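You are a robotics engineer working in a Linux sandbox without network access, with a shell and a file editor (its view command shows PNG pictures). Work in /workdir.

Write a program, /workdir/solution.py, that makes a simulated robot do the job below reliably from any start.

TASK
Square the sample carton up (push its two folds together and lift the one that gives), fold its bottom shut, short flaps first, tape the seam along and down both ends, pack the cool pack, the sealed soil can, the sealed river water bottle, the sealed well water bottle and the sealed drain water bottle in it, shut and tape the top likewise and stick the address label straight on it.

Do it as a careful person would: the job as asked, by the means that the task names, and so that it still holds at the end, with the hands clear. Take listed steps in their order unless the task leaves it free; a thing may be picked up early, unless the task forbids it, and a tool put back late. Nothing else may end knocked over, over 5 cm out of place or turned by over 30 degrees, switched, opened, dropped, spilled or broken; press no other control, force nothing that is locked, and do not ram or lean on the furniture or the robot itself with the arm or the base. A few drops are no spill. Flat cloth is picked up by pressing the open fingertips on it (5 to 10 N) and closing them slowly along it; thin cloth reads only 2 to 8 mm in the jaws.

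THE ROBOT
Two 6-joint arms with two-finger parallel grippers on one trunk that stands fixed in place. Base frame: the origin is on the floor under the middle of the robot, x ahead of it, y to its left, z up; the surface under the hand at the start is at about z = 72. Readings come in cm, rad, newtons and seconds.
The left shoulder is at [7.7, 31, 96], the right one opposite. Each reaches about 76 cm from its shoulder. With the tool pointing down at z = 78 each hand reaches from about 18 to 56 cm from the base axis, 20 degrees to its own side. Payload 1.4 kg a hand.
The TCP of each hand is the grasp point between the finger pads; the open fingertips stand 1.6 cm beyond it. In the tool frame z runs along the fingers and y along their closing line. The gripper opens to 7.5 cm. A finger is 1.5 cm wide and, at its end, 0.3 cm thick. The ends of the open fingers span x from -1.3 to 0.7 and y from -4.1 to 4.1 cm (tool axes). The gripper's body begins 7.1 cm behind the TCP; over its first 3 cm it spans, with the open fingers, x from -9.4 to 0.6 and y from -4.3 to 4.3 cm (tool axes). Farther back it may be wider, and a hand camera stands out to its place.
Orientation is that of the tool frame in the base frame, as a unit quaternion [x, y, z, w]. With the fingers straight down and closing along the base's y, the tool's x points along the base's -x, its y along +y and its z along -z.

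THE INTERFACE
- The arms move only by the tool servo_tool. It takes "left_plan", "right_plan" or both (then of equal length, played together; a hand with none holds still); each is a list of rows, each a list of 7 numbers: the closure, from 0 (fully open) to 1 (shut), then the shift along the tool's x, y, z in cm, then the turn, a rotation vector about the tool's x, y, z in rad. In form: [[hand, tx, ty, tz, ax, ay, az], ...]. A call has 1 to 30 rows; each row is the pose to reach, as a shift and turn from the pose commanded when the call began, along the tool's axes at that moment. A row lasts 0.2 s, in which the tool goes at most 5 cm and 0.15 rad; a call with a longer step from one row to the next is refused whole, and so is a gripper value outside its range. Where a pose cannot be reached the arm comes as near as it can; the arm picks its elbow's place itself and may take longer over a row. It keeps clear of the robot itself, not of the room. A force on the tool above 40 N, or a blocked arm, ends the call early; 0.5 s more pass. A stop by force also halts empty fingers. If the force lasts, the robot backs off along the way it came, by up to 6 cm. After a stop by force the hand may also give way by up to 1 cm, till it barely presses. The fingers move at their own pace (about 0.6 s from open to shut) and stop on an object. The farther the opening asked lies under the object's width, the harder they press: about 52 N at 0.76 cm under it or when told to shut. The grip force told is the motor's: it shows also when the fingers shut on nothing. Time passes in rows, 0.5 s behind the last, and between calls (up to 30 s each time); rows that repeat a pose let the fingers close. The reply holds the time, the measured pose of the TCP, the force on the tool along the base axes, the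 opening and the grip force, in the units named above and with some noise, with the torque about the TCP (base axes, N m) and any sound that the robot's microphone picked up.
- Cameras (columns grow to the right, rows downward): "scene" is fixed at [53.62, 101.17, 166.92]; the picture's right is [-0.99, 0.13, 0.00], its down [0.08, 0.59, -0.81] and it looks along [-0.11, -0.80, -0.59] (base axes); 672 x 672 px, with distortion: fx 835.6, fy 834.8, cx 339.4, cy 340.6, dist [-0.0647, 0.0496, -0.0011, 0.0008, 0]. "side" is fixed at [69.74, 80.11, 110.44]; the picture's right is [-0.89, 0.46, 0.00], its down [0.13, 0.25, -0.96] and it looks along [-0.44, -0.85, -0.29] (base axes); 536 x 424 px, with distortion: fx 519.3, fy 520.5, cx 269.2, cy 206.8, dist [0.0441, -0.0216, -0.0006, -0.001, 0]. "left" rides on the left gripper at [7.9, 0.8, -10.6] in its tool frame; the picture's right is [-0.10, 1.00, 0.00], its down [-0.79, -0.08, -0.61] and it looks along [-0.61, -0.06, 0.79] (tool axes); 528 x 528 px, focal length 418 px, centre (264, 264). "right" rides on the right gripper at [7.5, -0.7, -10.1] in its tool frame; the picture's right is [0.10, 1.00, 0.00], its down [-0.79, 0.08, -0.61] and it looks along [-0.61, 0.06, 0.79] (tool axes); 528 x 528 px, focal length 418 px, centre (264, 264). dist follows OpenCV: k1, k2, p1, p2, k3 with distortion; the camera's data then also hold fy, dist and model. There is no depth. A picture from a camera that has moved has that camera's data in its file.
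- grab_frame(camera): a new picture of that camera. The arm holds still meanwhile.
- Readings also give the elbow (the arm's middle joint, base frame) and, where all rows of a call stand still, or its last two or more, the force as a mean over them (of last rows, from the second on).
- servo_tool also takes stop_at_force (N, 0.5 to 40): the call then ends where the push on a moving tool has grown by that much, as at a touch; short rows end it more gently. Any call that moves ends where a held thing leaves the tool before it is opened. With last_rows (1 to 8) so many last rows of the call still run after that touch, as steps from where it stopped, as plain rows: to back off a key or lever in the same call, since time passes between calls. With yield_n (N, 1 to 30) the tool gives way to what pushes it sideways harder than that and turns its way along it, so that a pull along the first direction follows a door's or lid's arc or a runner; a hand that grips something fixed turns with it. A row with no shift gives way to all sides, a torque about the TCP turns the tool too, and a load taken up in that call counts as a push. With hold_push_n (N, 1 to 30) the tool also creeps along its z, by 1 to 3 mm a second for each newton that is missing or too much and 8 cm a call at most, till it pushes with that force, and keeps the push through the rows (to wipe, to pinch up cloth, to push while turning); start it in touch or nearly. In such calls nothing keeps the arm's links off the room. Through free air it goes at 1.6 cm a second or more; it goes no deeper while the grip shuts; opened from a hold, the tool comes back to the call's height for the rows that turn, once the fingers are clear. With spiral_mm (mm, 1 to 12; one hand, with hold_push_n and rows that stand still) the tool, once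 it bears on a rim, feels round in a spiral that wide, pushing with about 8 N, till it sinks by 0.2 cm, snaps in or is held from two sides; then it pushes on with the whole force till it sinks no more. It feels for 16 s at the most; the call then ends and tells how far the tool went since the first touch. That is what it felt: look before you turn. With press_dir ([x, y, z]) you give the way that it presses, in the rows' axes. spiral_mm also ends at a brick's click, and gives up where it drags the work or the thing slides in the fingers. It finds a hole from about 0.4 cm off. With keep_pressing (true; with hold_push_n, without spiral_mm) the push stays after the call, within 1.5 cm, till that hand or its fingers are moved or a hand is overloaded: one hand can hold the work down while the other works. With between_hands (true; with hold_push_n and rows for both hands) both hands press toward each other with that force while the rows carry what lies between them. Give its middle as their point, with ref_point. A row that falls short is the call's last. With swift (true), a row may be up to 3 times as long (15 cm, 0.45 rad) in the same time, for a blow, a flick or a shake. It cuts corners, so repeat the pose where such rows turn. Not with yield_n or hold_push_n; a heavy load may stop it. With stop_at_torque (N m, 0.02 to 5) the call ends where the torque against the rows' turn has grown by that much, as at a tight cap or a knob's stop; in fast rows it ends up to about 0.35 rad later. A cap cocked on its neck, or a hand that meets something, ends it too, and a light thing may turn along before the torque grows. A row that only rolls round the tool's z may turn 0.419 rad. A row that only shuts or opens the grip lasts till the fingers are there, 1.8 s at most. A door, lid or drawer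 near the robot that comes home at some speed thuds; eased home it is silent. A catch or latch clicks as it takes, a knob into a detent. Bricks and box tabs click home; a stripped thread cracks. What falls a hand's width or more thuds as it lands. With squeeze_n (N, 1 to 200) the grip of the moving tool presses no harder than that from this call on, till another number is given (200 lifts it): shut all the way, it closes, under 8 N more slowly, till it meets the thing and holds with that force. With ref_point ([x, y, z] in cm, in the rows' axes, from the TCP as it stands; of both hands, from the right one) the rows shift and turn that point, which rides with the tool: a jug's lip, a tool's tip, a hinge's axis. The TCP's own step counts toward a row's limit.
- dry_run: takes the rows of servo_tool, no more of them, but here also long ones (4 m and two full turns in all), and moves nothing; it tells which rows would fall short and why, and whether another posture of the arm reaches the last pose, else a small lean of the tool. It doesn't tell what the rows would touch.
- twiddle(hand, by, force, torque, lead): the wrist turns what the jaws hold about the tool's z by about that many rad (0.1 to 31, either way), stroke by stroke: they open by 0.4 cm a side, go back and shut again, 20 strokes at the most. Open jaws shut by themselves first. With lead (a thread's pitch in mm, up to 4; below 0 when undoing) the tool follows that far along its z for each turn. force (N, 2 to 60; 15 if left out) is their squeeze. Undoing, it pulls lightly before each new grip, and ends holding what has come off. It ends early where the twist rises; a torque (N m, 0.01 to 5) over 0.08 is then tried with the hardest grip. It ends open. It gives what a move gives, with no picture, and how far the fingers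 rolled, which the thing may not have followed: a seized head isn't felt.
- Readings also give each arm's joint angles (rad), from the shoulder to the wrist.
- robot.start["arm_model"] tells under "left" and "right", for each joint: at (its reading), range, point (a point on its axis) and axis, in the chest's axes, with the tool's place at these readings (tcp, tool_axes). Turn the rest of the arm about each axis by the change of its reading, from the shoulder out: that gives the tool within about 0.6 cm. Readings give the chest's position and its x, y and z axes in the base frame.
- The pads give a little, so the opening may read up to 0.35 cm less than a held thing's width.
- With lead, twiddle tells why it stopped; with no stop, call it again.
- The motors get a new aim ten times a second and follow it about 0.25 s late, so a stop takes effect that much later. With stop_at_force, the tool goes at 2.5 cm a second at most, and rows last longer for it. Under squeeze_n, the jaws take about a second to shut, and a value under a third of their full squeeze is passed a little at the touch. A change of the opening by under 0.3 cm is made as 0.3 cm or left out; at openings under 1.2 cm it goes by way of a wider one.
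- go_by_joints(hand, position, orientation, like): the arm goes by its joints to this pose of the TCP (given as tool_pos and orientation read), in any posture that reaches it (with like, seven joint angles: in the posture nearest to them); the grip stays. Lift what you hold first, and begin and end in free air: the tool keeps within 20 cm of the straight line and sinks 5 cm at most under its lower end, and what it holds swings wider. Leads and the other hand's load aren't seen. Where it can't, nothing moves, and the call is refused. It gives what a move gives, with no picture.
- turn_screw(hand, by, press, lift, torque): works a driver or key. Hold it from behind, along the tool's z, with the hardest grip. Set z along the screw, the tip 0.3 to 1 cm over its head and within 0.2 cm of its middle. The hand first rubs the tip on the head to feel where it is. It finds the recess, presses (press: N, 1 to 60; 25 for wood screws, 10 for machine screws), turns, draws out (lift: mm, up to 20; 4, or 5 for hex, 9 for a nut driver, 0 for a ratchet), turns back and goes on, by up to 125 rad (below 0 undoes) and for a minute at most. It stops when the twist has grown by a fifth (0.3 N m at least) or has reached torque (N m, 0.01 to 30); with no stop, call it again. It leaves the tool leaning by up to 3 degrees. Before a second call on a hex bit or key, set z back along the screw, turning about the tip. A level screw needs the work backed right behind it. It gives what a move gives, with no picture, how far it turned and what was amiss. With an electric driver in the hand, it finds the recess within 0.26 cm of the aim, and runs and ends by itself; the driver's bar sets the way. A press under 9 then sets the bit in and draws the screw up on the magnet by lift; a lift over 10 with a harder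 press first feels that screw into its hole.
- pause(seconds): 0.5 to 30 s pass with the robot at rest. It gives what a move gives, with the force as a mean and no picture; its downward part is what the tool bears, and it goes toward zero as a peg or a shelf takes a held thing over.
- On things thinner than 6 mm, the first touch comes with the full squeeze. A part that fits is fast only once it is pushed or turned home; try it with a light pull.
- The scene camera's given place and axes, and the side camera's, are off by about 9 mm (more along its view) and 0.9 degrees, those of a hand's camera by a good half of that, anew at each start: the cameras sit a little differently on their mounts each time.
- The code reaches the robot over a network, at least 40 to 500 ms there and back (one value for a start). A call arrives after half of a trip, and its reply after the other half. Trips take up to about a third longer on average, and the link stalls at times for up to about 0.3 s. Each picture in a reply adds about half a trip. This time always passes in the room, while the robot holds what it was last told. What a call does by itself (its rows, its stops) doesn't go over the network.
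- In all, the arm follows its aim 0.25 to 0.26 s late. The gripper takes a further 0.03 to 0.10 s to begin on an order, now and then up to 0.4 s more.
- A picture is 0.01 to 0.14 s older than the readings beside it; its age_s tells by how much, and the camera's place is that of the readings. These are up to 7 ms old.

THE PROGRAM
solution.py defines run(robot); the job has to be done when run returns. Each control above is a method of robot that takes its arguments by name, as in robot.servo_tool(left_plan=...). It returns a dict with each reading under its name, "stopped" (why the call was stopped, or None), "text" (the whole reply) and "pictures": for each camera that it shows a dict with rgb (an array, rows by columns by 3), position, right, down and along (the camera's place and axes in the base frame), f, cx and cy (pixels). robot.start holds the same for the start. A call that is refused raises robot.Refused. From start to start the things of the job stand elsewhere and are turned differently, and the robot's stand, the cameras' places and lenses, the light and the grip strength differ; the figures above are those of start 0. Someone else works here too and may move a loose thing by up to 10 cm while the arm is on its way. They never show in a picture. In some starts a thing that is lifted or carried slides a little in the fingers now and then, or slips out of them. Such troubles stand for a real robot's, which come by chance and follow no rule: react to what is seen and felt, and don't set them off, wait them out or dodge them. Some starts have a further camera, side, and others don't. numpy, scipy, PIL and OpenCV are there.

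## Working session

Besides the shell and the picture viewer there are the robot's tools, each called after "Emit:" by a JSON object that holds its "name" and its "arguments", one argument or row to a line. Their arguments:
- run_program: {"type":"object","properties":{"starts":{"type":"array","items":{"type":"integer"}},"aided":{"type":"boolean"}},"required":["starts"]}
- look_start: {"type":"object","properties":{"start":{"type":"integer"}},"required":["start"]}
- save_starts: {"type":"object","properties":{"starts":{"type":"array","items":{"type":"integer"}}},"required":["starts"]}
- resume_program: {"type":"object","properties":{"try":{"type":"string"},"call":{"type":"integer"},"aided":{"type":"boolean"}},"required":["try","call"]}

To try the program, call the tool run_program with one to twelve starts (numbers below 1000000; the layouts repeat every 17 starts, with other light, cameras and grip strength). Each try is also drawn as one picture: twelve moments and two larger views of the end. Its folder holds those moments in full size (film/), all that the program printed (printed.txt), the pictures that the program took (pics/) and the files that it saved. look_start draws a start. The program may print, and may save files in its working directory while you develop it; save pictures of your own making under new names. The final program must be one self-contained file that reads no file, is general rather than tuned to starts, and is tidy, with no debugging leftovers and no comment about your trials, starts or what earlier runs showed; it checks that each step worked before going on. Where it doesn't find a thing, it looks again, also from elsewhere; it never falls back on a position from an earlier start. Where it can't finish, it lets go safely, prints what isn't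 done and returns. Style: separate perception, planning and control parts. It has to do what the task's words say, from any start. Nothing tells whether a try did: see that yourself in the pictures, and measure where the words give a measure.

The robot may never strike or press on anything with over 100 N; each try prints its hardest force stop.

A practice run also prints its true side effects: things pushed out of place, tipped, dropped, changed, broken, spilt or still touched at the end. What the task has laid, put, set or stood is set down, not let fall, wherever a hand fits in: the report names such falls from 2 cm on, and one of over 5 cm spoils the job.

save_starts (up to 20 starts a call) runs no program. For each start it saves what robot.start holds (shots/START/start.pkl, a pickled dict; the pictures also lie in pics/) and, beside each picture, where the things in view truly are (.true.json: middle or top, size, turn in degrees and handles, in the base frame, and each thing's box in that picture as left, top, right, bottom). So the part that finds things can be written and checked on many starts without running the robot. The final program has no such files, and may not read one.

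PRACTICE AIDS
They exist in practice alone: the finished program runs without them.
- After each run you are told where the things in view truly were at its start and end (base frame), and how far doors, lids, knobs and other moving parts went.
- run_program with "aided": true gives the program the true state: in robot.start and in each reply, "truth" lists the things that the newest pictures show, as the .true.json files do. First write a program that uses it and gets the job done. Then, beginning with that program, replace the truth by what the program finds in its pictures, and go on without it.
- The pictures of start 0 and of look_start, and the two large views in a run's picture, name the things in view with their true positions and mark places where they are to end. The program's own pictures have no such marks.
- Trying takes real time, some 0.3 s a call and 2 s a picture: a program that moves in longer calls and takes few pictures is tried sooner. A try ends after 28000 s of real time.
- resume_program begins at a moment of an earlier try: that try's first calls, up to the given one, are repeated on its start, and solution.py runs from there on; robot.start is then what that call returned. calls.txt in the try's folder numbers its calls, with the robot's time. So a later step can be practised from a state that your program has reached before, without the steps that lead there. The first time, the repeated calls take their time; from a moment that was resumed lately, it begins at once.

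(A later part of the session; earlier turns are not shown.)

```bash
cd /workdir; cat src/g_layout.py src/m_fold.py
```

```text
# ---- where to work

DRIFT = -2.0                             # how far squaring up pushes the carton along its length
BERTH = 2.0                              # the further room that the moving carton gets from the items


def as_spheres(points, radius=0.0):
    return np.c_[points, np.full(len(points), radius)]


def room_for(spheres, solids):
    return float(clearance(spheres[:, :3], spheres[:, 3], solids))


def in_the_way(world, zone):
    return [item for item in world.items if room_for(zone, item.solids()) < 1.1]


def all_but_flap(box, side):
    return [panel for index, panel in enumerate(box.panels()) if index != 2 * SIDES.index(side) + 1]


def box_steps(box):
    """The motions at a standing box, each with what it has to keep clear of."""
    steps = [(motion, {}) for motion in (SKI_ON, *ROLL_LONG.values(), *SHUT_LONG.values())]
    steps += [(TAPE_SEAM, {'held': HELD_GUN.spheres})]
    for hand in HANDS:
        steps += [(FOLD_SHORT[hand], {'work': all_but_flap(box, END[hand])}), (BACK_WALL[hand], {'work': box.panels()})]
    return steps


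def plan_holding(world, arms, work):
    """Where both hands can hold the tube square, near the work place, and how much room they have there."""
    box, fixtures, floor = Box(HOME, 90), world.fixtures(), patch((-12, 12), (-8.4, 8.4), 3.0, 2.6)
    swings = grid((0, -8, -16, -24, -32), (0, -3))
    places = [work.moved(shift - HALF_LENGTH, yaw=swing).moved(HALF_LENGTH) for swing, shift in swings]
    rooms = np.min([motion.rate(arms[motion.hand], box, fixtures, places)[1]
                    for motion in (*HOLD_SQUARE.values(), FOLD_SHORT[LEFT])]
                   + [[min(world.table.inset(place.world(floor)).min() + 1, clearance(place.world(floor), 0.0, fixtures))
                       for place in places]], 0)
    best = (np.minimum(rooms, 2.5) + swings @ [0.03, 0.08]).argmax()
    return places[best], rooms[best]


def plan_work(world, arms):
    """Places for folding and taping, best first, each with its merit and the spheres it needs free."""
    fixtures = world.fixtures()
    foot, floor = patch((-12, 12), (-8.4, 8.4), 3.0, 2.6), patch((-12.5, 12.5), (-12.5, 9), 3.0, 2.6)
    places = [Place(*numbers) for numbers in grid(np.arange(38, 55, 2), np.arange(-28, 5, 2), (-38, -45, -52, -60))]
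    places = [place for place in places if world.table.inset(place.world(floor)).min() > 0
              and clearance(place.world(floor), 0.0, fixtures) > 1.5
              and clearance(place.world(foot), 0.0, world.gun.solids(world.gun_home)) > -0.8]
    box, rooms = Box(HOME, 90), np.full(len(places), 3.0)
    turning = [(motion, {'work': swing_of(box)}) for motion in TURN_OVER.values()]
    for subject, steps in ((box.upright(), [(REACH_IN, {})] + box_steps(box.upright())), (box, box_steps(box) + turning),
                           ((after_swing(HOME), box.upright()), [(RAISE_BOX[RIGHT], {})])):
        for motion, conditions in steps:
            if places:
                rooms = np.minimum(rooms, motion.rate(arms[motion.hand], subject, fixtures, places, **conditions)[1])
                places, rooms = [place for place, room in zip(places, rooms) if room > -1], rooms[rooms > -1]
    plans = []
    for place, room in zip(places, rooms):
        for taped in (box.at(place), box.at(place).upright()):
            room = min(room, PIN_DOWN.rate(arms[LEFT], taped, fixtures, other=taping_spheres(arms[RIGHT], taped))[1][0])
        holding, room_there = plan_holding(world, arms, place)
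        room = min(room, room_there)
        zone = np.vstack([as_spheres(place.world(floor), BERTH), as_spheres(holding.world(foot), BERTH), TURN_OVER[LEFT].sweep(box.at(place), (0, 22, 0)),
                          TURN_OVER[RIGHT].sweep(box.at(place), (50, 45, 30))])
        plans.append((min(room, 2) + 0.2 * room - 0.4 * len(in_the_way(world, zone)), place, zone))
    return sorted(plans, key=lambda plan: -plan[0])


def slide_path(world, goal):
    """Places for the flat carton on its way to a goal, or None."""
    start, outline = world.carton.place.moved(8), border((-19.6, 19.6), (-FLAT_SIDE, FLAT_SIDE), 0.6)
    end, best = goal.moved(8), (0.1, None)
    for early, bulge in itertools.product((1, 2, 0.5), (ZERO, 5 * start.v, -5 * start.v, -5 * start.u)):
        middles = [Place(*(start.toward(end, share).origin + 4 * share * (1 - share) * bulge)[:2],
                         start.toward(end, share ** early).yaw) for share in np.linspace(0, 1, 9)]
        rooms = clearance(np.array([middle.world(outline) for middle in middles]), 0.0, world.fixtures() + TRUNK)
        room = min(1.5, (rooms + np.linspace(1, 0, 9) ** 4)[1:].min())
        if room > best[0] + 0.2 and world.table.inset(np.array([middle.origin for middle in middles])).min() > 5:
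            best = room, [middle.moved(-8) for middle in middles]
    return best[1]


def plan_slide(world, arms, places, solids):
    """The ways of two fingertips, far apart, that press on the flat carton and lead it through these places."""
    spots = grid(np.arange(-9, 27, 7), (-10.5, 0, 10.5), [1.0])
    tips, styles = np.stack([place.world(spots) for place in places], 1), grid((0, 30, -30), (70, 55), (0, 60, -60))
    spot, rooms, rots, spheres = np.arange(len(spots)).repeat(3), {}, {}, {}
    for hand, arm in arms.items():
        head, dip, roll = styles.T[:, None, :, None]
        rot = aim(bearing(tips - arm.base)[:, None] + head, dip, roll)
        room = ease(arm, (tips[:, None] - rot @ TIP)[:, :, ::2], rot[:, :, ::2], 0, solids).min(-1)
        merit = np.minimum(room, 3) - np.linspace(0, 0.3, len(styles))
        style = (merit.reshape(len(spots), 3, -1).argmax(-1) + np.arange(3) * len(styles) // 3).ravel()
        rots[hand], rooms[hand] = rot[spot, style], np.minimum(room[spot, style], world.table.inset(tips).min(1)[spot])
        spheres[hand] = arm.spheres(arm.solve(tips[spot] - rots[hand] @ TIP, rots[hand])[0][:, ::4])
    room, span = np.minimum(rooms[LEFT][:, None], rooms[RIGHT]), norm(spots[spot][:, None] - spots[spot])
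    left, right = np.nonzero((room > 0.3) & (span > 12))
    room = np.minimum(room[left, right], separation(spheres[LEFT][left], WIDE_RADII, spheres[RIGHT][right], WIDE_RADII).min(-1) - 2)
    if not np.any(room > 0.3):
        return None
    best = np.where(room > 0.3, np.minimum(room, 2.5) + np.minimum(span[left, right], 26) / 6, 0).argmax()
    return {hand: [Target.tip(tip, rot, 0) for tip, rot in zip(tips[spot[index]], rots[hand][index])]
            for hand, index in ((LEFT, left[best]), (RIGHT, right[best]))}


def tube_sweep(lying, standing):
    """Points of the tube on its way from lying to standing."""
    corners = lying.place.local(np.vstack(lying.pieces())) - FLAT_SIDE * Y
    corners = np.vstack([corners, (corners[:, None] + corners[::5]).reshape(-1, 3)[::7] / 2])
    stages = [(lying, 0, 0), (lying, 24, 0)] + carry_stages(lying, standing)
    return np.vstack([box.place.world(corners @ spin(0, math.radians(tilt)) + FLAT_SIDE * Y)
                      for box, tilt, _ in stages + [(stages[-1][0], 90, 0)]])


def plan_raising(arms, lying, place, solids):
    """How to stand the lying tube up at a place: the room, the hand, its style and the standing tube."""
    best = (-np.inf,)
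    for twist in (0, -15, 12, -30):
        standing = Box(place.moved(yaw=twist), lying.shear)
        room = min(3, clearance(tube_sweep(lying, standing), 0.0, solids + TRUNK) + 1,
                   *(Motion(hand, lambda box: [pinch_end(box, hand).opened(5).backed(off) for off in (0, PINCH_HOVER)])
                     .rate(arms[hand], standing, solids)[1][0] for hand in HANDS))
        for hand in HANDS:
            (style,), (ease_of_arm,) = RAISE_BOX[hand].rate(arms[hand], (lying, standing), solids)
            if min(room, ease_of_arm) > best[0] + 0.2:
                best = min(room, ease_of_arm), hand, style, standing
    return best


def raising_zone(lying, hand, style, standing, berth=BERTH):
    return np.vstack([as_spheres(tube_sweep(lying, standing), berth), FORK_FLAP[hand].sweep(lying, style)])


def plan_squaring(world, arms, work, zone):
    """The place for squaring the carton up, with its merit and all spheres that have to be free."""
    fixtures, sheet = world.fixtures(), patch(FLAT_ENDS, (-FLAT_SIDE, FLAT_SIDE), 0.6, 3.0)
    tips = np.array([[FLAT_ENDS[0] - 3, 0, 0], [FLAT_ENDS[1] + 3, 0, 0], [0, FLAT_SIDE, 0]])
    places = [world.carton.place] + [Place(*numbers).moved(-8) for numbers in grid(
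        np.arange(28, 54, 1.5), np.arange(-32, 16, 2), np.arange(-135, -44, 6))]
    places = [place for place in places if world.table.inset(place.world(tips)).min() > 2
              and world.table.inset(place.world(sheet)).min() > -6 and place.world(sheet)[:, 0].min() > 16.7
              and clearance(place.world(sheet), 0.0, fixtures) > 1]
    if not places:
        return None
    ratings = [motion.rate(arms[motion.hand], HOME, fixtures, places) for motion in (STOP_FOLD, LIFT_FOLD)]
    rooms = np.minimum(np.minimum(ratings[0][1], ratings[1][1]), np.maximum(
        *(FORK_FLAP[hand].rate(arms[hand], Box(HOME.moved(DRIFT), TUBE_SHEAR, True), fixtures, places)[1] for hand in HANDS)))

    def merit(place, room, spheres):
        return (min(room, 2) + 0.2 * min(room, 3) - 0.4 * len(in_the_way(world, spheres))
                - place.distance(work) / 60 + 0.4 * (place is world.carton.place))

    plans = []
    for index in np.flatnonzero(rooms > -0.6):
        place = places[index]
        spheres = np.vstack([zone, as_spheres(place.moved(DRIFT).world(sheet), BERTH), STOP_FOLD.sweep(place, ratings[0][0][index]),
                             LIFT_FOLD.sweep(place, ratings[1][0][index])])
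        plans.append((merit(place, rooms[index], spheres), place, rooms[index], spheres))
    best, (holding, _) = None, plan_holding(world, arms, work)
    for bound, place, room, spheres in sorted(plans, key=lambda plan: -plan[0])[:40]:
        if best and best[0] >= bound:
            break
        lying = Box(place.moved(DRIFT), TUBE_SHEAR, True)
        raising, hand, style, standing = plan_raising(arms, lying, holding, fixtures)
        path = slide_path(world, place) if raising > -0.6 else None
        if path and plan_slide(world, arms, path[:5], fixtures) and plan_slide(world, arms, path[4:], fixtures):
            spheres = np.vstack([spheres, raising_zone(lying, hand, style, standing),
                                 *(as_spheres(stop.world(sheet), BERTH / 2) for stop in path[1:])])
            if not best or merit(place, min(room, raising), spheres) > best[0]:
                best = merit(place, min(room, raising), spheres), place, spheres
    return best


def plan_layout(world, arms):
    """Where to square up, where to work, and the spheres that the items have to be clear of."""
    tried, best = [], None
    for merit, work, zone in plan_work(world, arms):
        if len(tried) < (2 if best else 6) and all(work.distance(other) > 4 for other in tried):
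            tried.append(work)
            squaring = plan_squaring(world, arms, work, zone)
            if squaring and (not best or merit + squaring[0] > best[0]):
                best = merit + squaring[0], squaring[1], work, squaring[2]
    if not best:
        raise Setback('no room to work in')
    return best[1:]




def plan_labelling(world, arms):
    """The dip at the feeder and the hold on the label that leave the most room, there and at the box."""
    box, feeder = world.carton, world.feeder

    def way(_, dip, hold):
        return peel_label(feeder.place, dip, *hold) + lay_label(box, *hold)

    motion = Motion(LEFT, way, (28, 20, 36), LABEL_HOLDS)
    (style,), (room,) = motion.rate(arms[LEFT], None, world.solids(box, feeder), work=box.solids() + feeder.solids())
    return style, room


def hold_force(box):
    """What keeps the flaps shut and the box in its place; a packed box helps with its weight."""
    return 16.0 if box.on_flaps else 12.5


def crease_force(bent):
    """About what the fingertips need to bend a short flap so far from its rest."""
    return min(4.5, 0.16 * bent)


class Folder(Erector):
    """Folding the upper flaps shut, the short ones first."""

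    SET = 0.53                           # the share of a fold that a crease keeps
    HALF_SHUT, BEGUN = 44, 16            # from these angles on a short and a long flap count as folded

    def bend(self, hand, steps, holder):
        """Push a flap through (target, way to push, expected force) steps while the other hand holds against it."""
        hands, extra = self.hands, 0.0
        for target, push, force in steps:
            force = np.clip(force + extra, 0, 7.5) * push
            hands.move(1.0, ramp=1.5, **{hand: target.pushing(force), OTHER[hand]: holder.pushing(force * [-0.8, -0.8, 0])})
            extra -= hands.lag(hand) @ push

    def start_left_flap(self):
        """Begin the left short flap out of the pinch; leaning in, it keeps the tube square."""
        hands, box = self.hands, self.world.carton
        holder = pinch_end(box, RIGHT)
        self.bend(LEFT, [(*in_fork(box, angle), crease_force(angle)) for angle in (10, 22, 34, 46, 58, 70)], holder)
        hands.move(1.0, left=leave_fork(box), right=holder)
        box.angles[LEFT_END] = 70 * self.SET

    def back_up(self, hand):
        """Set the fingertips against an end wall."""
        box = self.world.carton
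        way = self.way(BACK_WALL[hand], box, work=box.panels())
        self.travel(hand, way[0])
        self.hands.move(1.0, **{hand: way[1]})
        return way

    def fold_short(self, hand, holder):
        """Fold a short flap well beyond shut, so that it stays half shut."""
        hands, box, side = self.hands, self.world.carton, END[hand]
        style = self.style(FOLD_SHORT[hand], box, work=all_but_flap(box, side))
        rest, deepest = box.angles[side], 118 if box.on_flaps else 103

        def at(angle):
            return on_short_flap(box, hand, angle, *style)

        self.travel(hand, at(rest - 22)[0].raised(8))
        hands.move(**{hand: at(rest - 22)[0]})
        angles = np.linspace(rest + 8, deepest, 2 + int((deepest - rest) / 17))
        self.bend(hand, [(*at(angle), crease_force(angle - rest)) for angle in angles], holder)
        away = [at(angle)[0] for angle in (85, 55)]
        hands.move(1.2, ramp=1.5, **{hand: away + [away[-1].raised(8)], OTHER[hand]: holder})
        box.angles[side] = deepest * self.SET

    def fold_backed(self, hand):
        way = self.back_up(OTHER[hand])
        self.fold_short(hand, way[1])
        self.hands.move(**{OTHER[hand]: way[0]})

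    def fold_first_short(self):
        """Square the standing tube, fold its left flap and lead it by the right one to the work place."""
        self.hold_square()
        hands, box = self.hands, self.world.carton
        self.start_left_flap()
        self.fold_short(LEFT, pinch_end(box, RIGHT))
        self.world.carton = box.at(self.work)
        holder = pinch_end(self.world.carton, RIGHT)
        hands.move(0.8, 3, rest=2, right=[pinch_end(box.at(box.place.toward(self.work, 0.5)), RIGHT), holder])
        hands.grip(RIGHT, 3)
        hands.move(right=holder.opened(3).raised(7))

    def fold_shorts(self):
        """Fold each short flap that still stands."""
        world = self.world
        if world.carton.on_flaps and max(world.carton.angles[side] for side in END.values()) < 22:
            self.fold_first_short()
            self.find_box(6, 8)
        for hand in HANDS * 2:
            if world.carton.angles[END[hand]] < self.HALF_SHUT:
                self.fold_backed(hand)
                self.find_box(4 if world.carton.on_flaps else 1, 10)
        if min(world.carton.angles[side] for side in END.values()) < self.HALF_SHUT:
            raise Setback('a short flap does not stay folded')

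    def pinch_long(self, side):
        """Take a long flap by its left end. Returns the hand's target at any angle of that flap."""
        hands, box = self.hands, self.world.carton
        (dip,), rest = self.style(ROLL_LONG[side], box), box.angles[side]
        outside = on_long_flap(box, side, rest, dip, -3.5).opened(4.5)
        self.travel(LEFT, outside)
        hands.move(1.2, left=on_long_flap(box, side, rest, dip).opened(4.5))
        hands.grip(LEFT, 0)
        if hands.gap(LEFT) < 0.12:
            raise Setback('a long flap is not in the fingers')

        def at(angle, inward=2.5):
            moment = np.interp(angle - rest, (0, 15, 30), (0.1, 0.33, 0.38)) * np.cross(Z, heading(box.place.yaw + side))
            return on_long_flap(box, side, angle, dip, inward).pushing(-4 * Z, -moment)
        return at

    def finish_long(self, side, at, angles):
        """Roll a pinched long flap on through these angles, and let it go."""
        hands, rest = self.hands, angles[-1] * self.SET
        hands.move(1.0, 4.5, rest=2, left=[at(angle) for angle in angles])
        hands.move(1.0, 5, ramp=1.5, left=at(rest + 3).slack())
        hands.grip(LEFT, 2.6)
        hands.move(1.2, left=at(rest + 3, -4).slack().opened(2.6))
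        self.world.carton.angles[side] = rest

    def trap_shorts(self):
        """Hold both short flaps down and trap them under the far long flap."""
        hands, box = self.hands, self.world.carton
        above, down = self.way(SKI_ON, box)
        self.park(LEFT)
        self.travel(RIGHT, above)
        hands.move(1.0, ramp=1.2, right=[down.raised(5), down.raised(2).pushing(-4 * Z, at=SKI)])
        hands.move(CREEP, rest=2, right=down.pushing(-7.5 * Z, at=SKI))
        force = np.clip(7.5 + 2.5 * hands.lag(RIGHT, SKI)[2], 4, 13)
        hands.move(right=down.pushing(-force * Z, at=SKI))
        box.angles[LEFT_END] = box.angles[RIGHT_END] = 88
        at = self.pinch_long(FAR_SIDE)
        hands.move(1.0, 4.5, left=[at(angle) for angle in (15, 30, 46)])
        hands.move(1.2, right=[down.raised(4), above.raised(2)])
        self.finish_long(FAR_SIDE, at, (54, long_fold(box)))

    def fold_longs(self):
        """Fold both long flaps so far that they lean in over the short ones."""
        box = self.world.carton
        if box.angles[FAR_SIDE] < self.BEGUN:
            self.fold_shorts()
            self.trap_shorts()
        if box.angles[NEAR_SIDE] < self.BEGUN:
            self.finish_long(NEAR_SIDE, self.pinch_long(NEAR_SIDE), (15, 30, 45, long_fold(box)))
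        if min(self.find_box(2, 10).angles[side] for side in (FAR_SIDE, NEAR_SIDE)) < self.BEGUN:
            raise Setback('a long flap does not stay folded')

    def shut_longs(self):
        """Press both long flaps down; then the left hand alone holds them, a finger on each."""
        hands, box, sides = self.hands, self.world.carton, {LEFT: FAR_SIDE, RIGHT: NEAR_SIDE}
        styles = {hand: self.style(SHUT_LONG[hand], box) for hand in HANDS}

        def on(hand, angle, force=0.0):
            target, push = over_long_flap(box, sides[hand], angle, *styles[hand])
            return target.pushing(force * (push - OUTWARD[hand] * cos(angle) * box.place.u), at=finger(1, target.gap))

        rest = min(box.angles[side] for side in sides.values())
        stops = zip(rest + (89 - rest) * np.array([0.08, 0.38, 0.65, 0.84, 1]), (0.5, 2.5, 5, 6, 7))
        self.approach(**{hand: on(hand, max(18, rest - 25)).raised(5) for hand in HANDS})
        self.confirm_box(*HANDS)
        hands.move(**{hand: on(hand, max(18, rest - 25)) for hand in HANDS})
        ways = zip(*([on(hand, *stop) for hand in HANDS] for stop in stops))
        hands.move(0.7 if rest < 70 else CREEP, **dict(zip(HANDS, map(list, ways))))
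        hands.bear_down(LEFT, hold_force(box))
        hands.move(1.2, right=[on(RIGHT, 90), on(RIGHT, 90).backed(8)])
        box.angles = dict.fromkeys(SIDES, 90.0)
```

```bash
cd /workdir; cat src/j_worker.py src/n_tape.py
```

```text
# =====================================================================================================
# The job
# =====================================================================================================

OVERVIEWS = {LEFT: [((35, 42, 124), (45, 42)), ((42, 25, 124), (58, 18)), ((36, 14, 124), (38, -2))],
             RIGHT: [((20, -60, 117), (12, -54)), ((38, -38, 124), (45, -40)), ((34, -18, 122), (32, -18))]}


class Worker:
    """The robot with its senses and its map of the table: travelling, looking and finding."""

    def __init__(self, robot):
        self.hands = Hands(robot)
        self.eyes = Eyes(self.hands)
        self.world = World()
        self.arms = self.hands.arms
        self.work = None                        # where the box is worked on
        self.zone = NO_SPHERES                  # the space that is to be kept free for that
        self.last_seen = self.world.flat        # the carton, as the cameras last showed it
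        self.scores = {}

    # ---- travelling

    def travel(self, hand, goal, gap=None, without=()):
        """Take a hand round all obstacles to a target or a posture."""
        hands, arm, exact = self.hands, self.arms[hand], isinstance(goal, Target)
        if exact:
            gap = goal.gap
            goal, leeway = arm.solve(goal.pos, goal.rot)
            if leeway < 0:
                raise Setback('a pose is out of reach')
        now = hands.targets[hand]
        gap = now.gap if gap is None else gap
        solids, other, widest = self.world.solids(*without), hands.spheres(OTHER[hand]), max(gap, hands.gap(hand))
        route = plan_route(arm, arm.solve(now.pos, now.rot)[0], goal,
                           lambda q: room_left(arm, q, widest, solids, other=other, held=hands.loads[hand].spheres))
        hands.follow(hand, route, gap, 0.6 if hands.loads[hand].weight else 1.0)
        if exact:
            hands.settle(hand)

    def park(self, *hands):
        for hand in hands:
            if np.abs(self.hands.joints(hand) - PARKED).max() > 0.1:
                self.travel(hand, PARKED)

    def approach(self, **targets):
        """Bring hands to their targets; an arm that stands in the way is parked first."""
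        for hand, target in targets.items():
            arm = self.arms[hand]
            there = arm.spheres(arm.solve(target.pos, target.rot)[0], target.gap)
            if separation(there, WIDE_RADII, *self.hands.spheres(OTHER[hand])) < (8 if hand in list(targets)[:1] else 1):
                self.park(OTHER[hand])
            self.travel(hand, target)

    def withdraw(self, hand):
        """Open a pinch and draw the hand back from whatever it touches; a load is only lifted clear."""
        hands, arm, loaded = self.hands, self.arms[hand], self.hands.loads[hand].weight
        if not loaded:
            with suppress(Stopped):
                hands.grip(hand, min(FULL_GAP, max(hands.targets[hand].gap, hands.gap(hand) + 1.6)))
        solids = self.world.solids(*[self.world.gun] * (loaded > 1), *self.world.items * (loaded > 0))
        for back, up in ((0 if loaded else 4.5, 0), (0, 6), (0, 6), (0, 6)):
            if room_left(arm, hands.joints(hand), hands.gap(hand), solids, held=hands.loads[hand].spheres) > 2.5:
                return
            goal = hands.targets[hand].backed(back).raised(up)
            if ease(arm, goal.pos[None], goal.rot[None], goal.gap, [], other=hands.spheres(OTHER[hand]))[0] > -1:
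                with suppress(Setback):
                    hands.move(1.0, **{hand: goal})

    # ---- looking

    def overview(self, hand, eye, spot):
        """The easiest posture that puts a hand's camera at `eye`, looking at a spot on the table."""
        arm, (offset, tilt) = self.arms[hand], self.eyes.mount(hand)
        line = np.array([*spot, TABLE_Z]) - eye
        rot = aim(bearing(line), np.degrees(np.arcsin(-unit(line)[2])), np.arange(0, 360, 10)) @ spin(0, -0.1) @ tilt.T
        pos = eye - rot @ offset
        q = arm.solve(pos, rot)[0]
        return q[(np.minimum(ease(arm, pos, rot, FULL_GAP, []), 4) - 0.3 * np.abs(q[:, 5])).argmax()]

    def look_at(self, hand, points, distances=(25, 38), without=(), unlike=()):
        """A picture from a viewpoint that shows as many of the points as may be, away from earlier ones."""
        arm, points = self.arms[hand], np.atleast_2d(points)
        q, seen, eyes = sample_views(arm, self.eyes.mount(hand), points.mean(0, keepdims=True), distances,
                                     self.world.solids(), self.hands.spheres(OTHER[hand]), 1500)
        if not len(q):
            return None
        x, y, _ = np.moveaxis(image_points(arm, self.eyes.mount(hand), q, points), -1, 0)
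        seen = (np.abs(x) < 0.6) & (y > -0.6) & (y < np.where(np.abs(x) < 0.2, 0.3, -0.1))
        seen &= in_sight(eyes, points, self.world.solids(*without))
        score = (4 * seen.mean(1) + unit(eyes - points.mean(0))[:, 2]
                 - norm((q - self.hands.joints(hand)) * JOINT_SWEEP) / 80)
        for picture in unlike:
            score -= np.maximum(0, 1 - norm(eyes - picture.pos) / 20)
        self.travel(hand, q[score.argmax()], FULL_GAP)
        return self.eyes.take(hand)

    # ---- the first survey

    def survey(self):
        """Calibrate arms and cameras, and map the table."""
        world, pictures = self.world, []
        for views in zip(OVERVIEWS[LEFT], OVERVIEWS[RIGHT]):
            for hand, view in zip(HANDS, views):
                self.hands.follow(hand, [self.hands.joints(hand), self.overview(hand, *view)], FULL_GAP)
                pictures.append(self.eyes.take(hand))
        pictures.append(self.eyes.take('scene'))
        singles = [Survey([picture], (40, 0), 65) for picture in pictures]
        for bottle in world.bottles:
            bottle.place = consensus(bottle, singles)
        world.carton.place = Survey(pictures, (35, -5), 65).search(world.carton, np.arange(-195, -14, 6))[0]
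        landmarks = [thing for thing in (world.carton, *world.bottles) if thing.place is not None]
        sightings = self.sight_all(landmarks, pictures)
        calibrate(self.eyes, pictures, sightings)
        self.map_table(pictures)
        spots = np.vstack([world.carton.place.world(cuboid(FLAT_ENDS, (-FLAT_SIDE, FLAT_SIDE), (2,)))]
                          + [bottle.place.at(0, 0, 8.5) for bottle in world.bottles if bottle.place is not None])
        for hand in HANDS:
            self.park(OTHER[hand])
            for posture in calibration_views(self.arms[hand], self.eyes.mount(hand), spots, world.solids(),
                                             self.hands.spheres(OTHER[hand]), 6):
                self.travel(hand, posture)
                pictures.append(self.eyes.take(hand))
                sightings += self.sight_all(landmarks, pictures[-1:])
        self.park(RIGHT)
        pictures.append(self.eyes.take('scene'))
        self.residual = calibrate(self.eyes, pictures, sightings + self.sight_all(landmarks, pictures[-1:]))
        for hand in HANDS:
            self.hands.adopt(hand)
        for hand in (RIGHT, LEFT, None):
            doubtful = self.map_table(pictures)
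            if not doubtful:
                return
            for thing in doubtful if hand else ():
                picture = self.look_at(hand, self.outline_points(thing), (30, 45), (thing,), pictures)
                pictures += [picture] if picture else []
                self.park(hand)
        raise Setback(f'the {doubtful[0].name} is not to be seen')

    @staticmethod
    def sight_all(things, pictures):
        sightings = [(thing, picture, sight(thing, picture)) for thing in things for picture in pictures]
        return [sighting for sighting in sightings if sighting[2] is not None]

    def map_table(self, pictures):
        """Find the table and all things on it. Returns those that don't show clearly."""
        world, survey = self.world, Survey(pictures, (35, -5), 90)
        world.table = find_table(survey)
        facing = world.table.place.yaw - 90
        cells = np.dstack([survey.points, np.full(survey.points.shape[:2], TABLE_Z)])
        allowed = world.table.inset(cells) > 0
        turns = {world.leaflet: facing + np.arange(-12, 13, 4), world.carton: facing + np.arange(-90, 90, 5)}
        doubtful = []
        for thing in [world.leaflet, world.carton, world.feeder, world.gun, *world.bottles, *world.items[:2]]:
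            place, score = survey.search(thing, turns.get(thing), allowed)
            thing.place, quality = measure(thing, place, pictures)
            self.scores[thing.name] = score, quality
            doubtful += [thing] * (not is_clear(score, quality))
            for solid in thing.solids():
                allowed &= solid.distance(cells) > 0
        return doubtful

    # ---- finding things again

    def search_near(self, thing, pictures, reach=15, turns=36):
        """Where the pictures show a thing that may have been shifted a little, and how clearly."""
        survey = Survey(pictures, thing.place.origin, reach + thing.radius)
        cells = np.dstack([survey.points, np.full(survey.points.shape[:2], TABLE_Z)])
        allowed = norm(cells - thing.place.origin) < reach
        allowed &= clearance(cells[..., None, :] + Z / 2, 0.0, self.world.solids(thing, *self.world.items)) > 0
        return survey.search(thing, thing.place.yaw + np.arange(-turns, turns + 1, 4) if thing.period else None, allowed)

    def outline_points(self, thing):
        corners = np.vstack([solid.centre + (CORNERS * solid.half) @ solid.rot.T for solid in thing.solids()])
        return corners[corners[:, 2] > TABLE_Z + 0.5] + Z

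    def views_of(self, thing, distances, hands=HANDS):
        """More and more pictures of a thing: yields all that were taken so far."""
        pictures = [self.eyes.take('scene')]
        for hand in sorted(hands, key=lambda hand: norm(self.arms[hand].base - thing.place.origin)) * 2:
            picture = self.look_at(hand, self.outline_points(thing), distances, (thing,), pictures)
            if picture:
                pictures.append(picture)
                yield pictures

    def find(self, thing, hands=HANDS):
        """Measure a thing anew; from more viewpoints, and further round, as long as it doesn't show clearly."""
        for pictures in self.views_of(thing, (20 + thing.radius / 2, 32 + thing.radius / 2), hands):
            for reach, turns in ((15, 36), (24, 180)):
                place, score = self.search_near(thing, pictures, reach, turns)
                place, quality = measure(thing, place, pictures)
                self.scores[thing.name] = score, quality
                if is_clear(score, quality):
                    thing.place = place
                    return
        raise Setback(f'the {thing.name} is not to be seen')

    def check_things(self):
        """A glance from the scene camera, to follow whatever has been moved."""
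        world, pictures = self.world, [self.eyes.take('scene')]
        for thing in world.loose():
            points = thing.place.world(thing.pattern[0][0])
            shown = in_sight(pictures[0].pos[None], points, world.solids(thing))[0] & (pictures[0].classes_at(points) != HIDDEN)
            if shown.mean() > 0.8 and self.search_near(thing, pictures, 2, 4)[1] < 0.3:
                place, score = self.search_near(thing, pictures)
                print('MOVED', thing.name, score, place.numbers - thing.place.numbers)
                if score > 0.5:
                    thing.place = place
                self.find(thing)

    def confirm(self, thing, *hands):
        """From where the hands wait: make sure that a thing is still in its place, and measure it once more."""
        pictures = [self.eyes.take(name) for name in ('scene', *hands)]
        (_, anywhere), (_, here) = self.search_near(thing, pictures, 12, 20), self.search_near(thing, pictures, 2, 4)
        self.scores[thing.name] = anywhere, here
        if anywhere > max(here + 0.15, 0.3):
            raise Setback(f'the {thing.name} is not where it was')
        return measure(thing, thing.place, pictures, 0.7)[0]

    def find_box(self, shear=6, flaps=10, hands=HANDS, or_else=()):
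        """Measure the opened carton anew; its shear and its flaps may have changed by about so much."""
        world = self.world
        for pictures in self.views_of(world.carton, (36, 50), hands):
            box, quality = locate_box([world.carton, *or_else], pictures, [3, 3, 8, shear] + [flaps] * 4)
            self.scores['box'] = quality, len(pictures)
            if quality > 0.55:
                world.carton, self.last_seen = box, box.at()
                return box
        raise Setback('the carton is not to be seen as expected')

    def find_carton(self):
        """Find the carton after a setback: it may be as it was last seen, as it was to be, or in between."""
        world = self.world
        guesses = [Box(state.place, 4, lying=True) if state is world.flat else state
                   for state in (world.carton, self.last_seen)]
        world.carton, *others = guesses + [box.at(shear=40) for box in guesses if box.shear < 10]
        box = self.find_box(15 if world.carton.on_flaps else 2, 3 if world.carton.lying else 15, or_else=others)
        if box.lying and box.shear < 9:
            world.carton = self.last_seen = world.flat
            world.flat.place = box.place
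            self.find(world.flat)

    def confirm_box(self, *hands, flaps=0):
        """From where the hands wait: make sure that the carton is still in its place."""
        box = self.world.carton
        seen, _ = locate_box([box], [self.eyes.take(name) for name in ('scene', *hands)], [3, 3, 6, 0] + [flaps] * 4)
        self.scores['box'] = seen.numbers - box.numbers
        if seen.place.distance(box.place) > 1.8 or abs(seen.place.yaw - box.place.yaw) > 7:
            raise Setback('the carton is not where it was')
        return seen



class Taper(Folder):
    """Handling the tape gun, and taping a seam."""

    WALL_FORCE, TOP_FORCE = 6.0, 7.5
    SILENCE = 2.7                        # tape that is being laid is heard at least once in so many cm
    line = steer = 0.0                   # where the roller is to run, across the seam, and the aim that keeps it there
    heard_at = None                      # where the roller was when the tape was last heard
    taped = False                        # a whole strip is laid, and not yet inspected

    def grasp_gun(self, hold):
        hands, gun = self.hands, self.world.gun
        self.travel(RIGHT, on_gun(gun.place, hold).raised(6.5))
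        gun.place = self.confirm(gun, RIGHT)
        grip = on_gun(gun.place, hold)
        hands.descend(RIGHT, grip.raised(4), grip)
        hands.grip(RIGHT, 0)
        if abs(hold.gap - 2.2 - hands.gap(RIGHT)) > 0.5:
            raise Setback('the tape gun is not in the fingers')
        return grip.opened(0)

    def release_gun(self, hold, place):
        self.world.gun.place = place
        self.hands.grip(RIGHT, hold.gap)
        self.hands.move(1.5, right=on_gun(place, hold).raised(7))

    def shift_gun(self, goals, merits):
        hold, path = plan_gun_shift(self.world, self.arms[RIGHT], goals, merits)
        self.grasp_gun(hold)
        self.hands.move(0.8, 3, right=[on_gun(place, hold).opened(0) for place in path])
        self.release_gun(hold, path[-1])
        self.find(self.world.gun, [RIGHT])

    def stage_gun(self):
        """Slide the gun to where the hand can take it as taping needs it. Returns whether it lies there."""
        world, arm = self.world, self.arms[RIGHT]
        self.find(world.gun, [RIGHT])
        world.gun_home = world.gun_home or world.gun.place
        for attempt in range(4):
            ready = room_to_lift(arm, [world.gun.place], world.solids(world.gun))[0] > 0.6
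            if ready and (attempt or self.work or off_work([world.gun.place]) > 24):
                return True
            goals = staging_places(world, arm)
            if not goals:
                break
            self.shift_gun(*goals)
        return False

    def return_gun(self):
        """Slide the gun back to its own place."""
        world = self.world
        self.find(world.gun, [RIGHT])
        goals = places_about(world.gun_home, 2, 1, np.arange(-12, 13, 6))
        for limit in (0.45, 0.65, 0.75):
            if misplacement(world.gun.place, world.gun_home) > limit:
                self.shift_gun(goals, -3 * np.array([misplacement(goal, world.gun_home) for goal in goals]))
        if misplacement(world.gun.place, world.gun_home) > 0.9:
            raise Setback('the tape gun is not back in its place')

    def take_gun(self):
        grip = self.grasp_gun(GUN_GRIP)
        self.hands.loads[RIGHT] = HELD_GUN
        self.hands.move(1.0, right=[grip.raised(height) for height in (0.5, 13)])

    def holds_gun(self):
        return self.hands.loads[RIGHT].weight == HELD_GUN.weight

    def lose_gun(self):
        """The gun has slipped out: expect it under the place where it was."""
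        pose = self.hands.pose(RIGHT)
        self.world.gun.place = Place(*pose.point(in_hand(GUN_GRIP, ZERO))[:2], bearing((pose.rot @ GUN_GRIP.rot.T)[:, 0]))
        self.hands.loads[RIGHT] = Load()

    def lay_gun(self):
        hands, place = self.hands, self.world.gun.place
        grip = on_gun(place, GUN_GRIP).opened(0)
        self.travel(RIGHT, grip.raised(13), without=(self.world.gun,))
        hands.move(1.2, right=grip.raised(2.5))
        hands.move(CREEP, right=[grip, grip.raised(-0.3).pushing(-HELD_GUN.weight * Z, at=HELD_GUN.centre)])
        hands.loads[RIGHT] = Load()
        hands.targets[RIGHT] = hands.targets[RIGHT].slack()
        self.release_gun(GUN_GRIP, place)

    def roll(self, *stops, speed=0.45):
        """Lead the roller through (u, height, force) stops, steering it along its line. Returns its true u and height."""
        hands, box = self.hands, self.world.carton
        hands.sounds = ''
        hands.move(speed, 2.5, right=[roller_at(box, *stop).shifted((self.line + self.steer) * box.place.v) for stop in stops])
        u, v, height = box.place.local(hands.pose(RIGHT).point(HELD_ROLLER)) - box.top * Z
        off = np.hypot(u - stops[-1][0], height - stops[-1][1])
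        if abs(v - self.line) > 3 or off > 4.5:
            raise Setback('the roller has left the seam')
        self.steer += (0.7 if off < 2 else 0.3) * (self.line - v)
        if hands.heard('rip'):
            self.heard_at = np.array([u, height])
        return u, height

    def seek(self, first, *stops):
        """The tape takes only close to the seam: go over some stops again, further aside each time, till it is heard."""
        line = self.line
        for aside in (1.1, -1.1, 2.2, -2.2):
            self.line = line + aside
            self.roll(first)
            self.heard_at = None
            for stop in stops:
                reached = self.roll(stop)
            if self.heard_at is not None:
                return reached
        raise Setback('the tape does not take')

    def lay(self, stops):
        """Roll the strip on through stops, listening to it. Returns the roller's last u and height."""
        for index, stop in enumerate(stops):
            reached = self.roll(stop)
            if index > 1 and norm(reached - self.heard_at) > self.SILENCE:
                reached = self.seek(*stops[max(0, index - 3):index + 1])
            if self.hands.heard('snap'):
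                raise Setback('the tape has torn')
        return reached

    def roll_up_right_end(self):
        """Start the strip on the right wall and bring it over the edge. Returns the roller's place on the top."""
        push, self.line, self.steer, self.heard_at = -self.WALL_FORCE * X, 0.0, 0.0, None
        off, on = (ROLLER_U + 1, -TAPE_DOWN, ZERO), (ROLLER_U, -TAPE_DOWN, push)
        self.roll(off)
        wall, _ = self.roll((ROLLER_U, -TAPE_DOWN, ZERO), on, speed=CREEP)
        if abs(wall - ROLLER_U) > 2:
            raise Setback('the carton gave way to the roller')
        if self.heard_at is None:
            self.seek(off, on, on)
        self.lay([(wall, height, push) for height in np.linspace(-TAPE_DOWN + 0.4, -1, 3)])
        self.roll((wall, -0.2, push / 2))
        for height in np.arange(0.8, 3.5, 0.5):
            if self.roll((wall, height, push / 2.5))[0] < wall - 1.5:
                return self.roll((wall - 2.2, height, ZERO), (wall - 2.2, ROLLER_RADIUS, -self.TOP_FORCE * Z))
        raise Setback('the roller did not get over the edge')

    def roll_down_left_end(self, top):
        """Bring the strip over the left edge and down the wall, and tip the gun till its blade cuts."""
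        push, level = self.WALL_FORCE * X, top - ROLLER_RADIUS
        for u in np.arange(-END_U + 1, -END_U - 4, -0.6):
            if self.roll((u, top, -self.WALL_FORCE * Z))[1] < top - 0.7:
                break
        self.roll((-ROLLER_U - 0.4, level - 2.3, ZERO))
        wall, _ = self.roll((-ROLLER_U, level - 2.3, push), speed=CREEP)
        if self.hands.heard('snap'):
            raise Setback('the tape has torn')
        wall, _ = self.lay([(wall, level - depth, push) for depth in np.linspace(2, TAPE_DOWN - 0.4, 3)])
        end, sounds = level - TAPE_DOWN, ''
        for lean in np.arange(END_LEAN, CUT_LEAN - 7, -4):
            self.roll((wall, end, push, lean))
            sounds += self.hands.sounds
            if sounds.rfind('snap') > sounds.rfind('rip'):
                return self.roll((wall, end, ZERO, lean), (wall - 3, end, ZERO, lean), speed=1)
        raise Setback('the tape was not cut')

    def tape_seam(self):
        """With the flaps held shut: run the tape up the right end, along the seam and down the left end."""
        hands, box, press = self.hands, self.world.carton, -self.TOP_FORCE * Z
        holder = hands.targets[LEFT].slack()
        above, pin = self.way(PIN_DOWN, box, other=taping_spheres(self.arms[RIGHT], box))
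        self.travel(RIGHT, roller_at(box, ROLLER_U + 4, -TAPE_DOWN), without=(self.world.gun,))
        edge, top = self.roll_up_right_end()
        self.lay([(u, top, press - 0.7 * X) for u in np.linspace(edge - 1, HANDOVER_U, 5)])
        self.roll((HANDOVER_U, top, 1.3 * press))
        hands.move(1.2, left=[holder, holder.raised(4), above, pin.raised(1.5)])
        hands.move(CREEP, left=[pin, pin.pushing(-3 * Z)])
        if hands.lag(LEFT)[2] < -1.2:
            raise Setback('the carton is not under the finger')
        hands.bear_down(LEFT, hold_force(box))
        _, top = self.lay([(u, top, press) for u in np.linspace(HANDOVER_U, -END_U + 2, 11)])
        self.roll_down_left_end(top)
        hands.move(1.2, left=[pin, above, above.raised(5)])
        self.park(LEFT)
        hands.move(1.5, right=hands.targets[RIGHT].raised(TAPE_DOWN + 5))

    def seal(self):
        """Shut the long flaps and tape them; then see that they stay shut by themselves."""
        if not self.taped:
            if not self.stage_gun():
                raise Setback('the tape gun cannot be taken')
            self.shut_longs()
            self.find_box(2, 2, (RIGHT,))
            self.take_gun()
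            self.tape_seam()
            self.taped = True
            self.lay_gun()
        self.park(*HANDS)
        shut = self.world.carton.at(angles=[90] * 4)
        box = self.find_box(2, 5, or_else=[shut, shut.at(angles=[87, 48, 87, 48])])
        self.taped = False
        if min(box.angles[FAR_SIDE], box.angles[NEAR_SIDE]) < 80:
            raise Setback('the tape does not hold')
        self.world.carton = box.at(angles=[90] * 4)
```

```bash
cd /workdir; dev/lq 126_start25 40 220; cat src/b_robot.py | sed -n 1,129p | grep -n "def \|^[A-Z_]* =" 
```

```text
#257 let_go:3292 L 45,-7,96 e0.0,-0.3,-0.3 a1 g4.5 | R 44,-26,90 e-0.4,-0.1,-0.7 a2 g0.0 
   T [37.0, -23.6, 85.1] yaw -60 tilt 90 | Rb=99
   T [37.1, -23.5, 85.1] yaw -60 tilt 90 | Lb=72 Rb=60
   box  [ 43.4 -19.6 -59.6  87.6  62.    1.   66.5   1.6] err [-1.   0.1  0.4 -0.1  2.2  2.4 -5.2  3. ] (np.float64(0.855072463768116), 2)
#272 trap_shorts:2868 R 44,-26,92 e-0.3,-0.1,-0.5 a1 g0.0 F0,0,-4 
   T [36.9, -23.2, 85.1] yaw -60 tilt 90 | Rb=80
#273 trap_shorts:2869 R 44,-26,90 e-0.4,-0.1,-0.9 a2 g0.0 F0,0,-8 
   T [36.9, -23.2, 85.1] yaw -60 tilt 90 | Lb=89 Rb=103
#274 trap_shorts:2871 R 44,-26,90 e-0.4,-0.1,-1.0 a2 g0.0 F0,0,-5 
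#277 pinch_long:2843 L 46,-8,96 e-0.6,0.9,0.1 a0 g4.5 STOP left hand out of reach, approached as far as the arm can left hand out of reach, approached as far as the arm can: row 5 (row 5: the arm would meet the other arm
Setback while trying to fold the long bottom flaps: left hand out of reach, approached as far as the arm can
#279 let_go:3292 L 45,-7,96 e0.1,-0.0,0.0 a0 g4.5 | R 44,-26,90 e-0.4,-0.2,-0.9 a1 g0.0 
   T [37.0, -23.4, 85.1] yaw -60 tilt 90 | Rb=101
   T [37.2, -23.2, 85.1] yaw -60 tilt 90 | Lb=72 Rb=73
   box  [ 43.2 -19.6 -58.3  89.8  88.5   1.9  89.6   4.2] err [-1.2 -0.2  1.7  2.  15.9  3.2 17.9  5.6] (np.float64(0.8493150684931506), 2)
#296 trap_shorts:2868 R 44,-26,92 e-0.3,0.0,-0.2 a1 g0.0 F0,0,-4 
   T [37.1, -23.2, 85.1] yaw -59 tilt 90 | Rb=78
#297 trap_shorts:2869 R 44,-26,90 e-0.3,0.0,-0.8 a2 g0.0 F0,0,-8 
   T [37.1, -23.3, 85.1] yaw -59 tilt 90 | Lb=89 Rb=101
#298 trap_shorts:2871 R 44,-26,90 e-0.4,0.0,-0.8 a2 g0.0 F0,0,-6 
#301 pinch_long:2843 L 45,-8,96 e-0.8,1.3,0.5 a1 g4.5 STOP left hand out of reach, approached as far as the arm can left hand out of reach, approached as far as the arm can: row 5 (row 5: the arm would meet the other arm
Setback while trying to fold the long bottom flaps: left hand out of reach, approached as far as the arm can
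#303 let_go:3292 L 45,-7,96 e0.0,0.1,-0.1 a1 g4.5 | R 44,-26,90 e-0.4,-0.0,-0.6 a2 g0.0 
   T [37.2, -23.5, 85.1] yaw -59 tilt 90 | Rb=99
   T [37.2, -23.4, 85.1] yaw -59 tilt 90 | Lb=72 Rb=78
   box  [ 43.5 -19.  -59.3  90.   89.3  -7.4  69.    0.5] err [-0.9  0.5 -0.3  2.5 10.8 -6.1 -2.8  1.9] (np.float64(0.8399122807017544), 2)
#320 trap_shorts:2868 R 44,-25,92 e-0.5,0.0,-0.5 a2 g0.0 F0,0,-4 
   T [37.2, -23.4, 85.1] yaw -59 tilt 90 | Rb=82
#321 trap_shorts:2869 R 44,-25,90 e-0.5,-0.0,-0.9 a2 g0.0 F0,0,-8 
   T [37.3, -23.4, 85.1] yaw -59 tilt 90 | Lb=90 Rb=101
#322 trap_shorts:2871 R 44,-25,90 e-0.5,-0.0,-0.9 a2 g0.0 F0,0,-5 
#325 pinch_long:2843 L 47,-7,96 e-0.9,1.9,0.3 a0 g4.5 STOP left hand out of reach, approached as far as the arm can left hand out of reach, approached as far as the arm can: row 4 (row 4: the arm would meet the other arm
Setback while trying to fold the long bottom flaps: left hand out of reach, approached as far as the arm can
   off addre[-1.2  0.9  0.7] cool [-1.6  0.7  1. ] soil [-1.5  0.8  0. ] river[-1.3  0.9  0. ] drain[-1.4  1.   0. ]
== checkpoint 325 5 fold the long bottom flaps FAILED cpu=2 t=726
#327 let_go:3292 L 46,-5,96 e0.1,0.0,-0.1 a1 g4.5 | R 44,-25,90 e-0.5,-0.1,-0.8 a2 g0.0 
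   T [37.4, -23.6, 85.1] yaw -59 tilt 90 | Rb=99
   T [37.7, -23.5, 85.1] yaw -59 tilt 90 | Lb=72 Rb=86
Not done: fold the long bottom flaps; tape the bottom; turn the box over; pack the samples; fold the short top flaps; fold the long top flaps; tape the top; take the label; stick the label on; put the tape gun back
== checkpoint 336 end t=750
5:JOINT_LOW = np.array([-2.583, -1.536, 0.035, -1.536, 0.035, -2.059])
6:JOINT_HIGH = np.array([3.019, 2.059, 3.054, 1.536, 3.107, 2.059])
7:STIFFNESS = np.array([80, 80, 80, 10, 10, 10.0])                    # N m / rad
8:STICTION = np.radians([0.3, 0.55, 0.5, 0.35, 0.5, 0.45])            # how far a moving joint trails
9:FLEX = np.array([1, 1, 1, 3, 3, 3]) / 1000                          # rad / N m, unseen by the motors
10:PLAY = np.array([2.6, 2.6, 2.6, 2, 4.5, 4.5]) / 1000                # rad to either side, unseen too
12:TCP = np.array([4.4, 0, 16.63])                                     # from the wrist, in tool axes
13:FULL_GAP = 7.5
16:FINGER = np.array([
21:PALM = np.array([[x, y, -7.6, 1.9] for x in (-1, -4.4, -7.8) for y in (-3, 0, 3)] + [
24:HAND = np.vstack([FINGER, FINGER * [1, -1, 1, 1], PALM])
25:HAND_SIDE = np.r_[np.ones(len(FINGER)), -np.ones(len(FINGER)), np.zeros(len(PALM))]
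26:RADII = np.r_[HAND[:, 3], 3.3, 3.8, 3.5, 4.0, [3.2] * 5, 4.5, [3.3] * 4]
27:WIDE_RADII = RADII + np.r_[np.zeros(len(HAND) + 3), [3.0] * 6, 5.0, np.zeros(4)]         # kept between the two arms
28:FROM_TIP = np.r_[norm(HAND[:, :3] - TIP), np.full(len(RADII) - len(HAND), 20.0)]
30:BEAM = Solid([3.8, 0, 82.4], [11.9, 43.3, 2.6])
31:TRUNK = [BEAM, Solid.post(0, 0, 6.5, 0, 85), Solid.post(-3.5, 0, 2.5, 85, 170)]
32:SHOULDERS = [Solid.post(6, y, 4.5, 85, 99) for y in (30, -30)]
35:def hand_spheres(pos, rot, gap):
43:    def __init__(self, side):
48:    def chain(self, q):
64:    def pose(self, q):
68:    def solve(self, pos, rot):
89:    def leeway(self, q):
93:    def torques(self, q, wrench):
99:    def weight_torques(self, q):
108:    def bending(self, q, wrench, drag):
113:    def spheres(self, q, gap=0.0):
124:def trunk_clearance(spheres):
```

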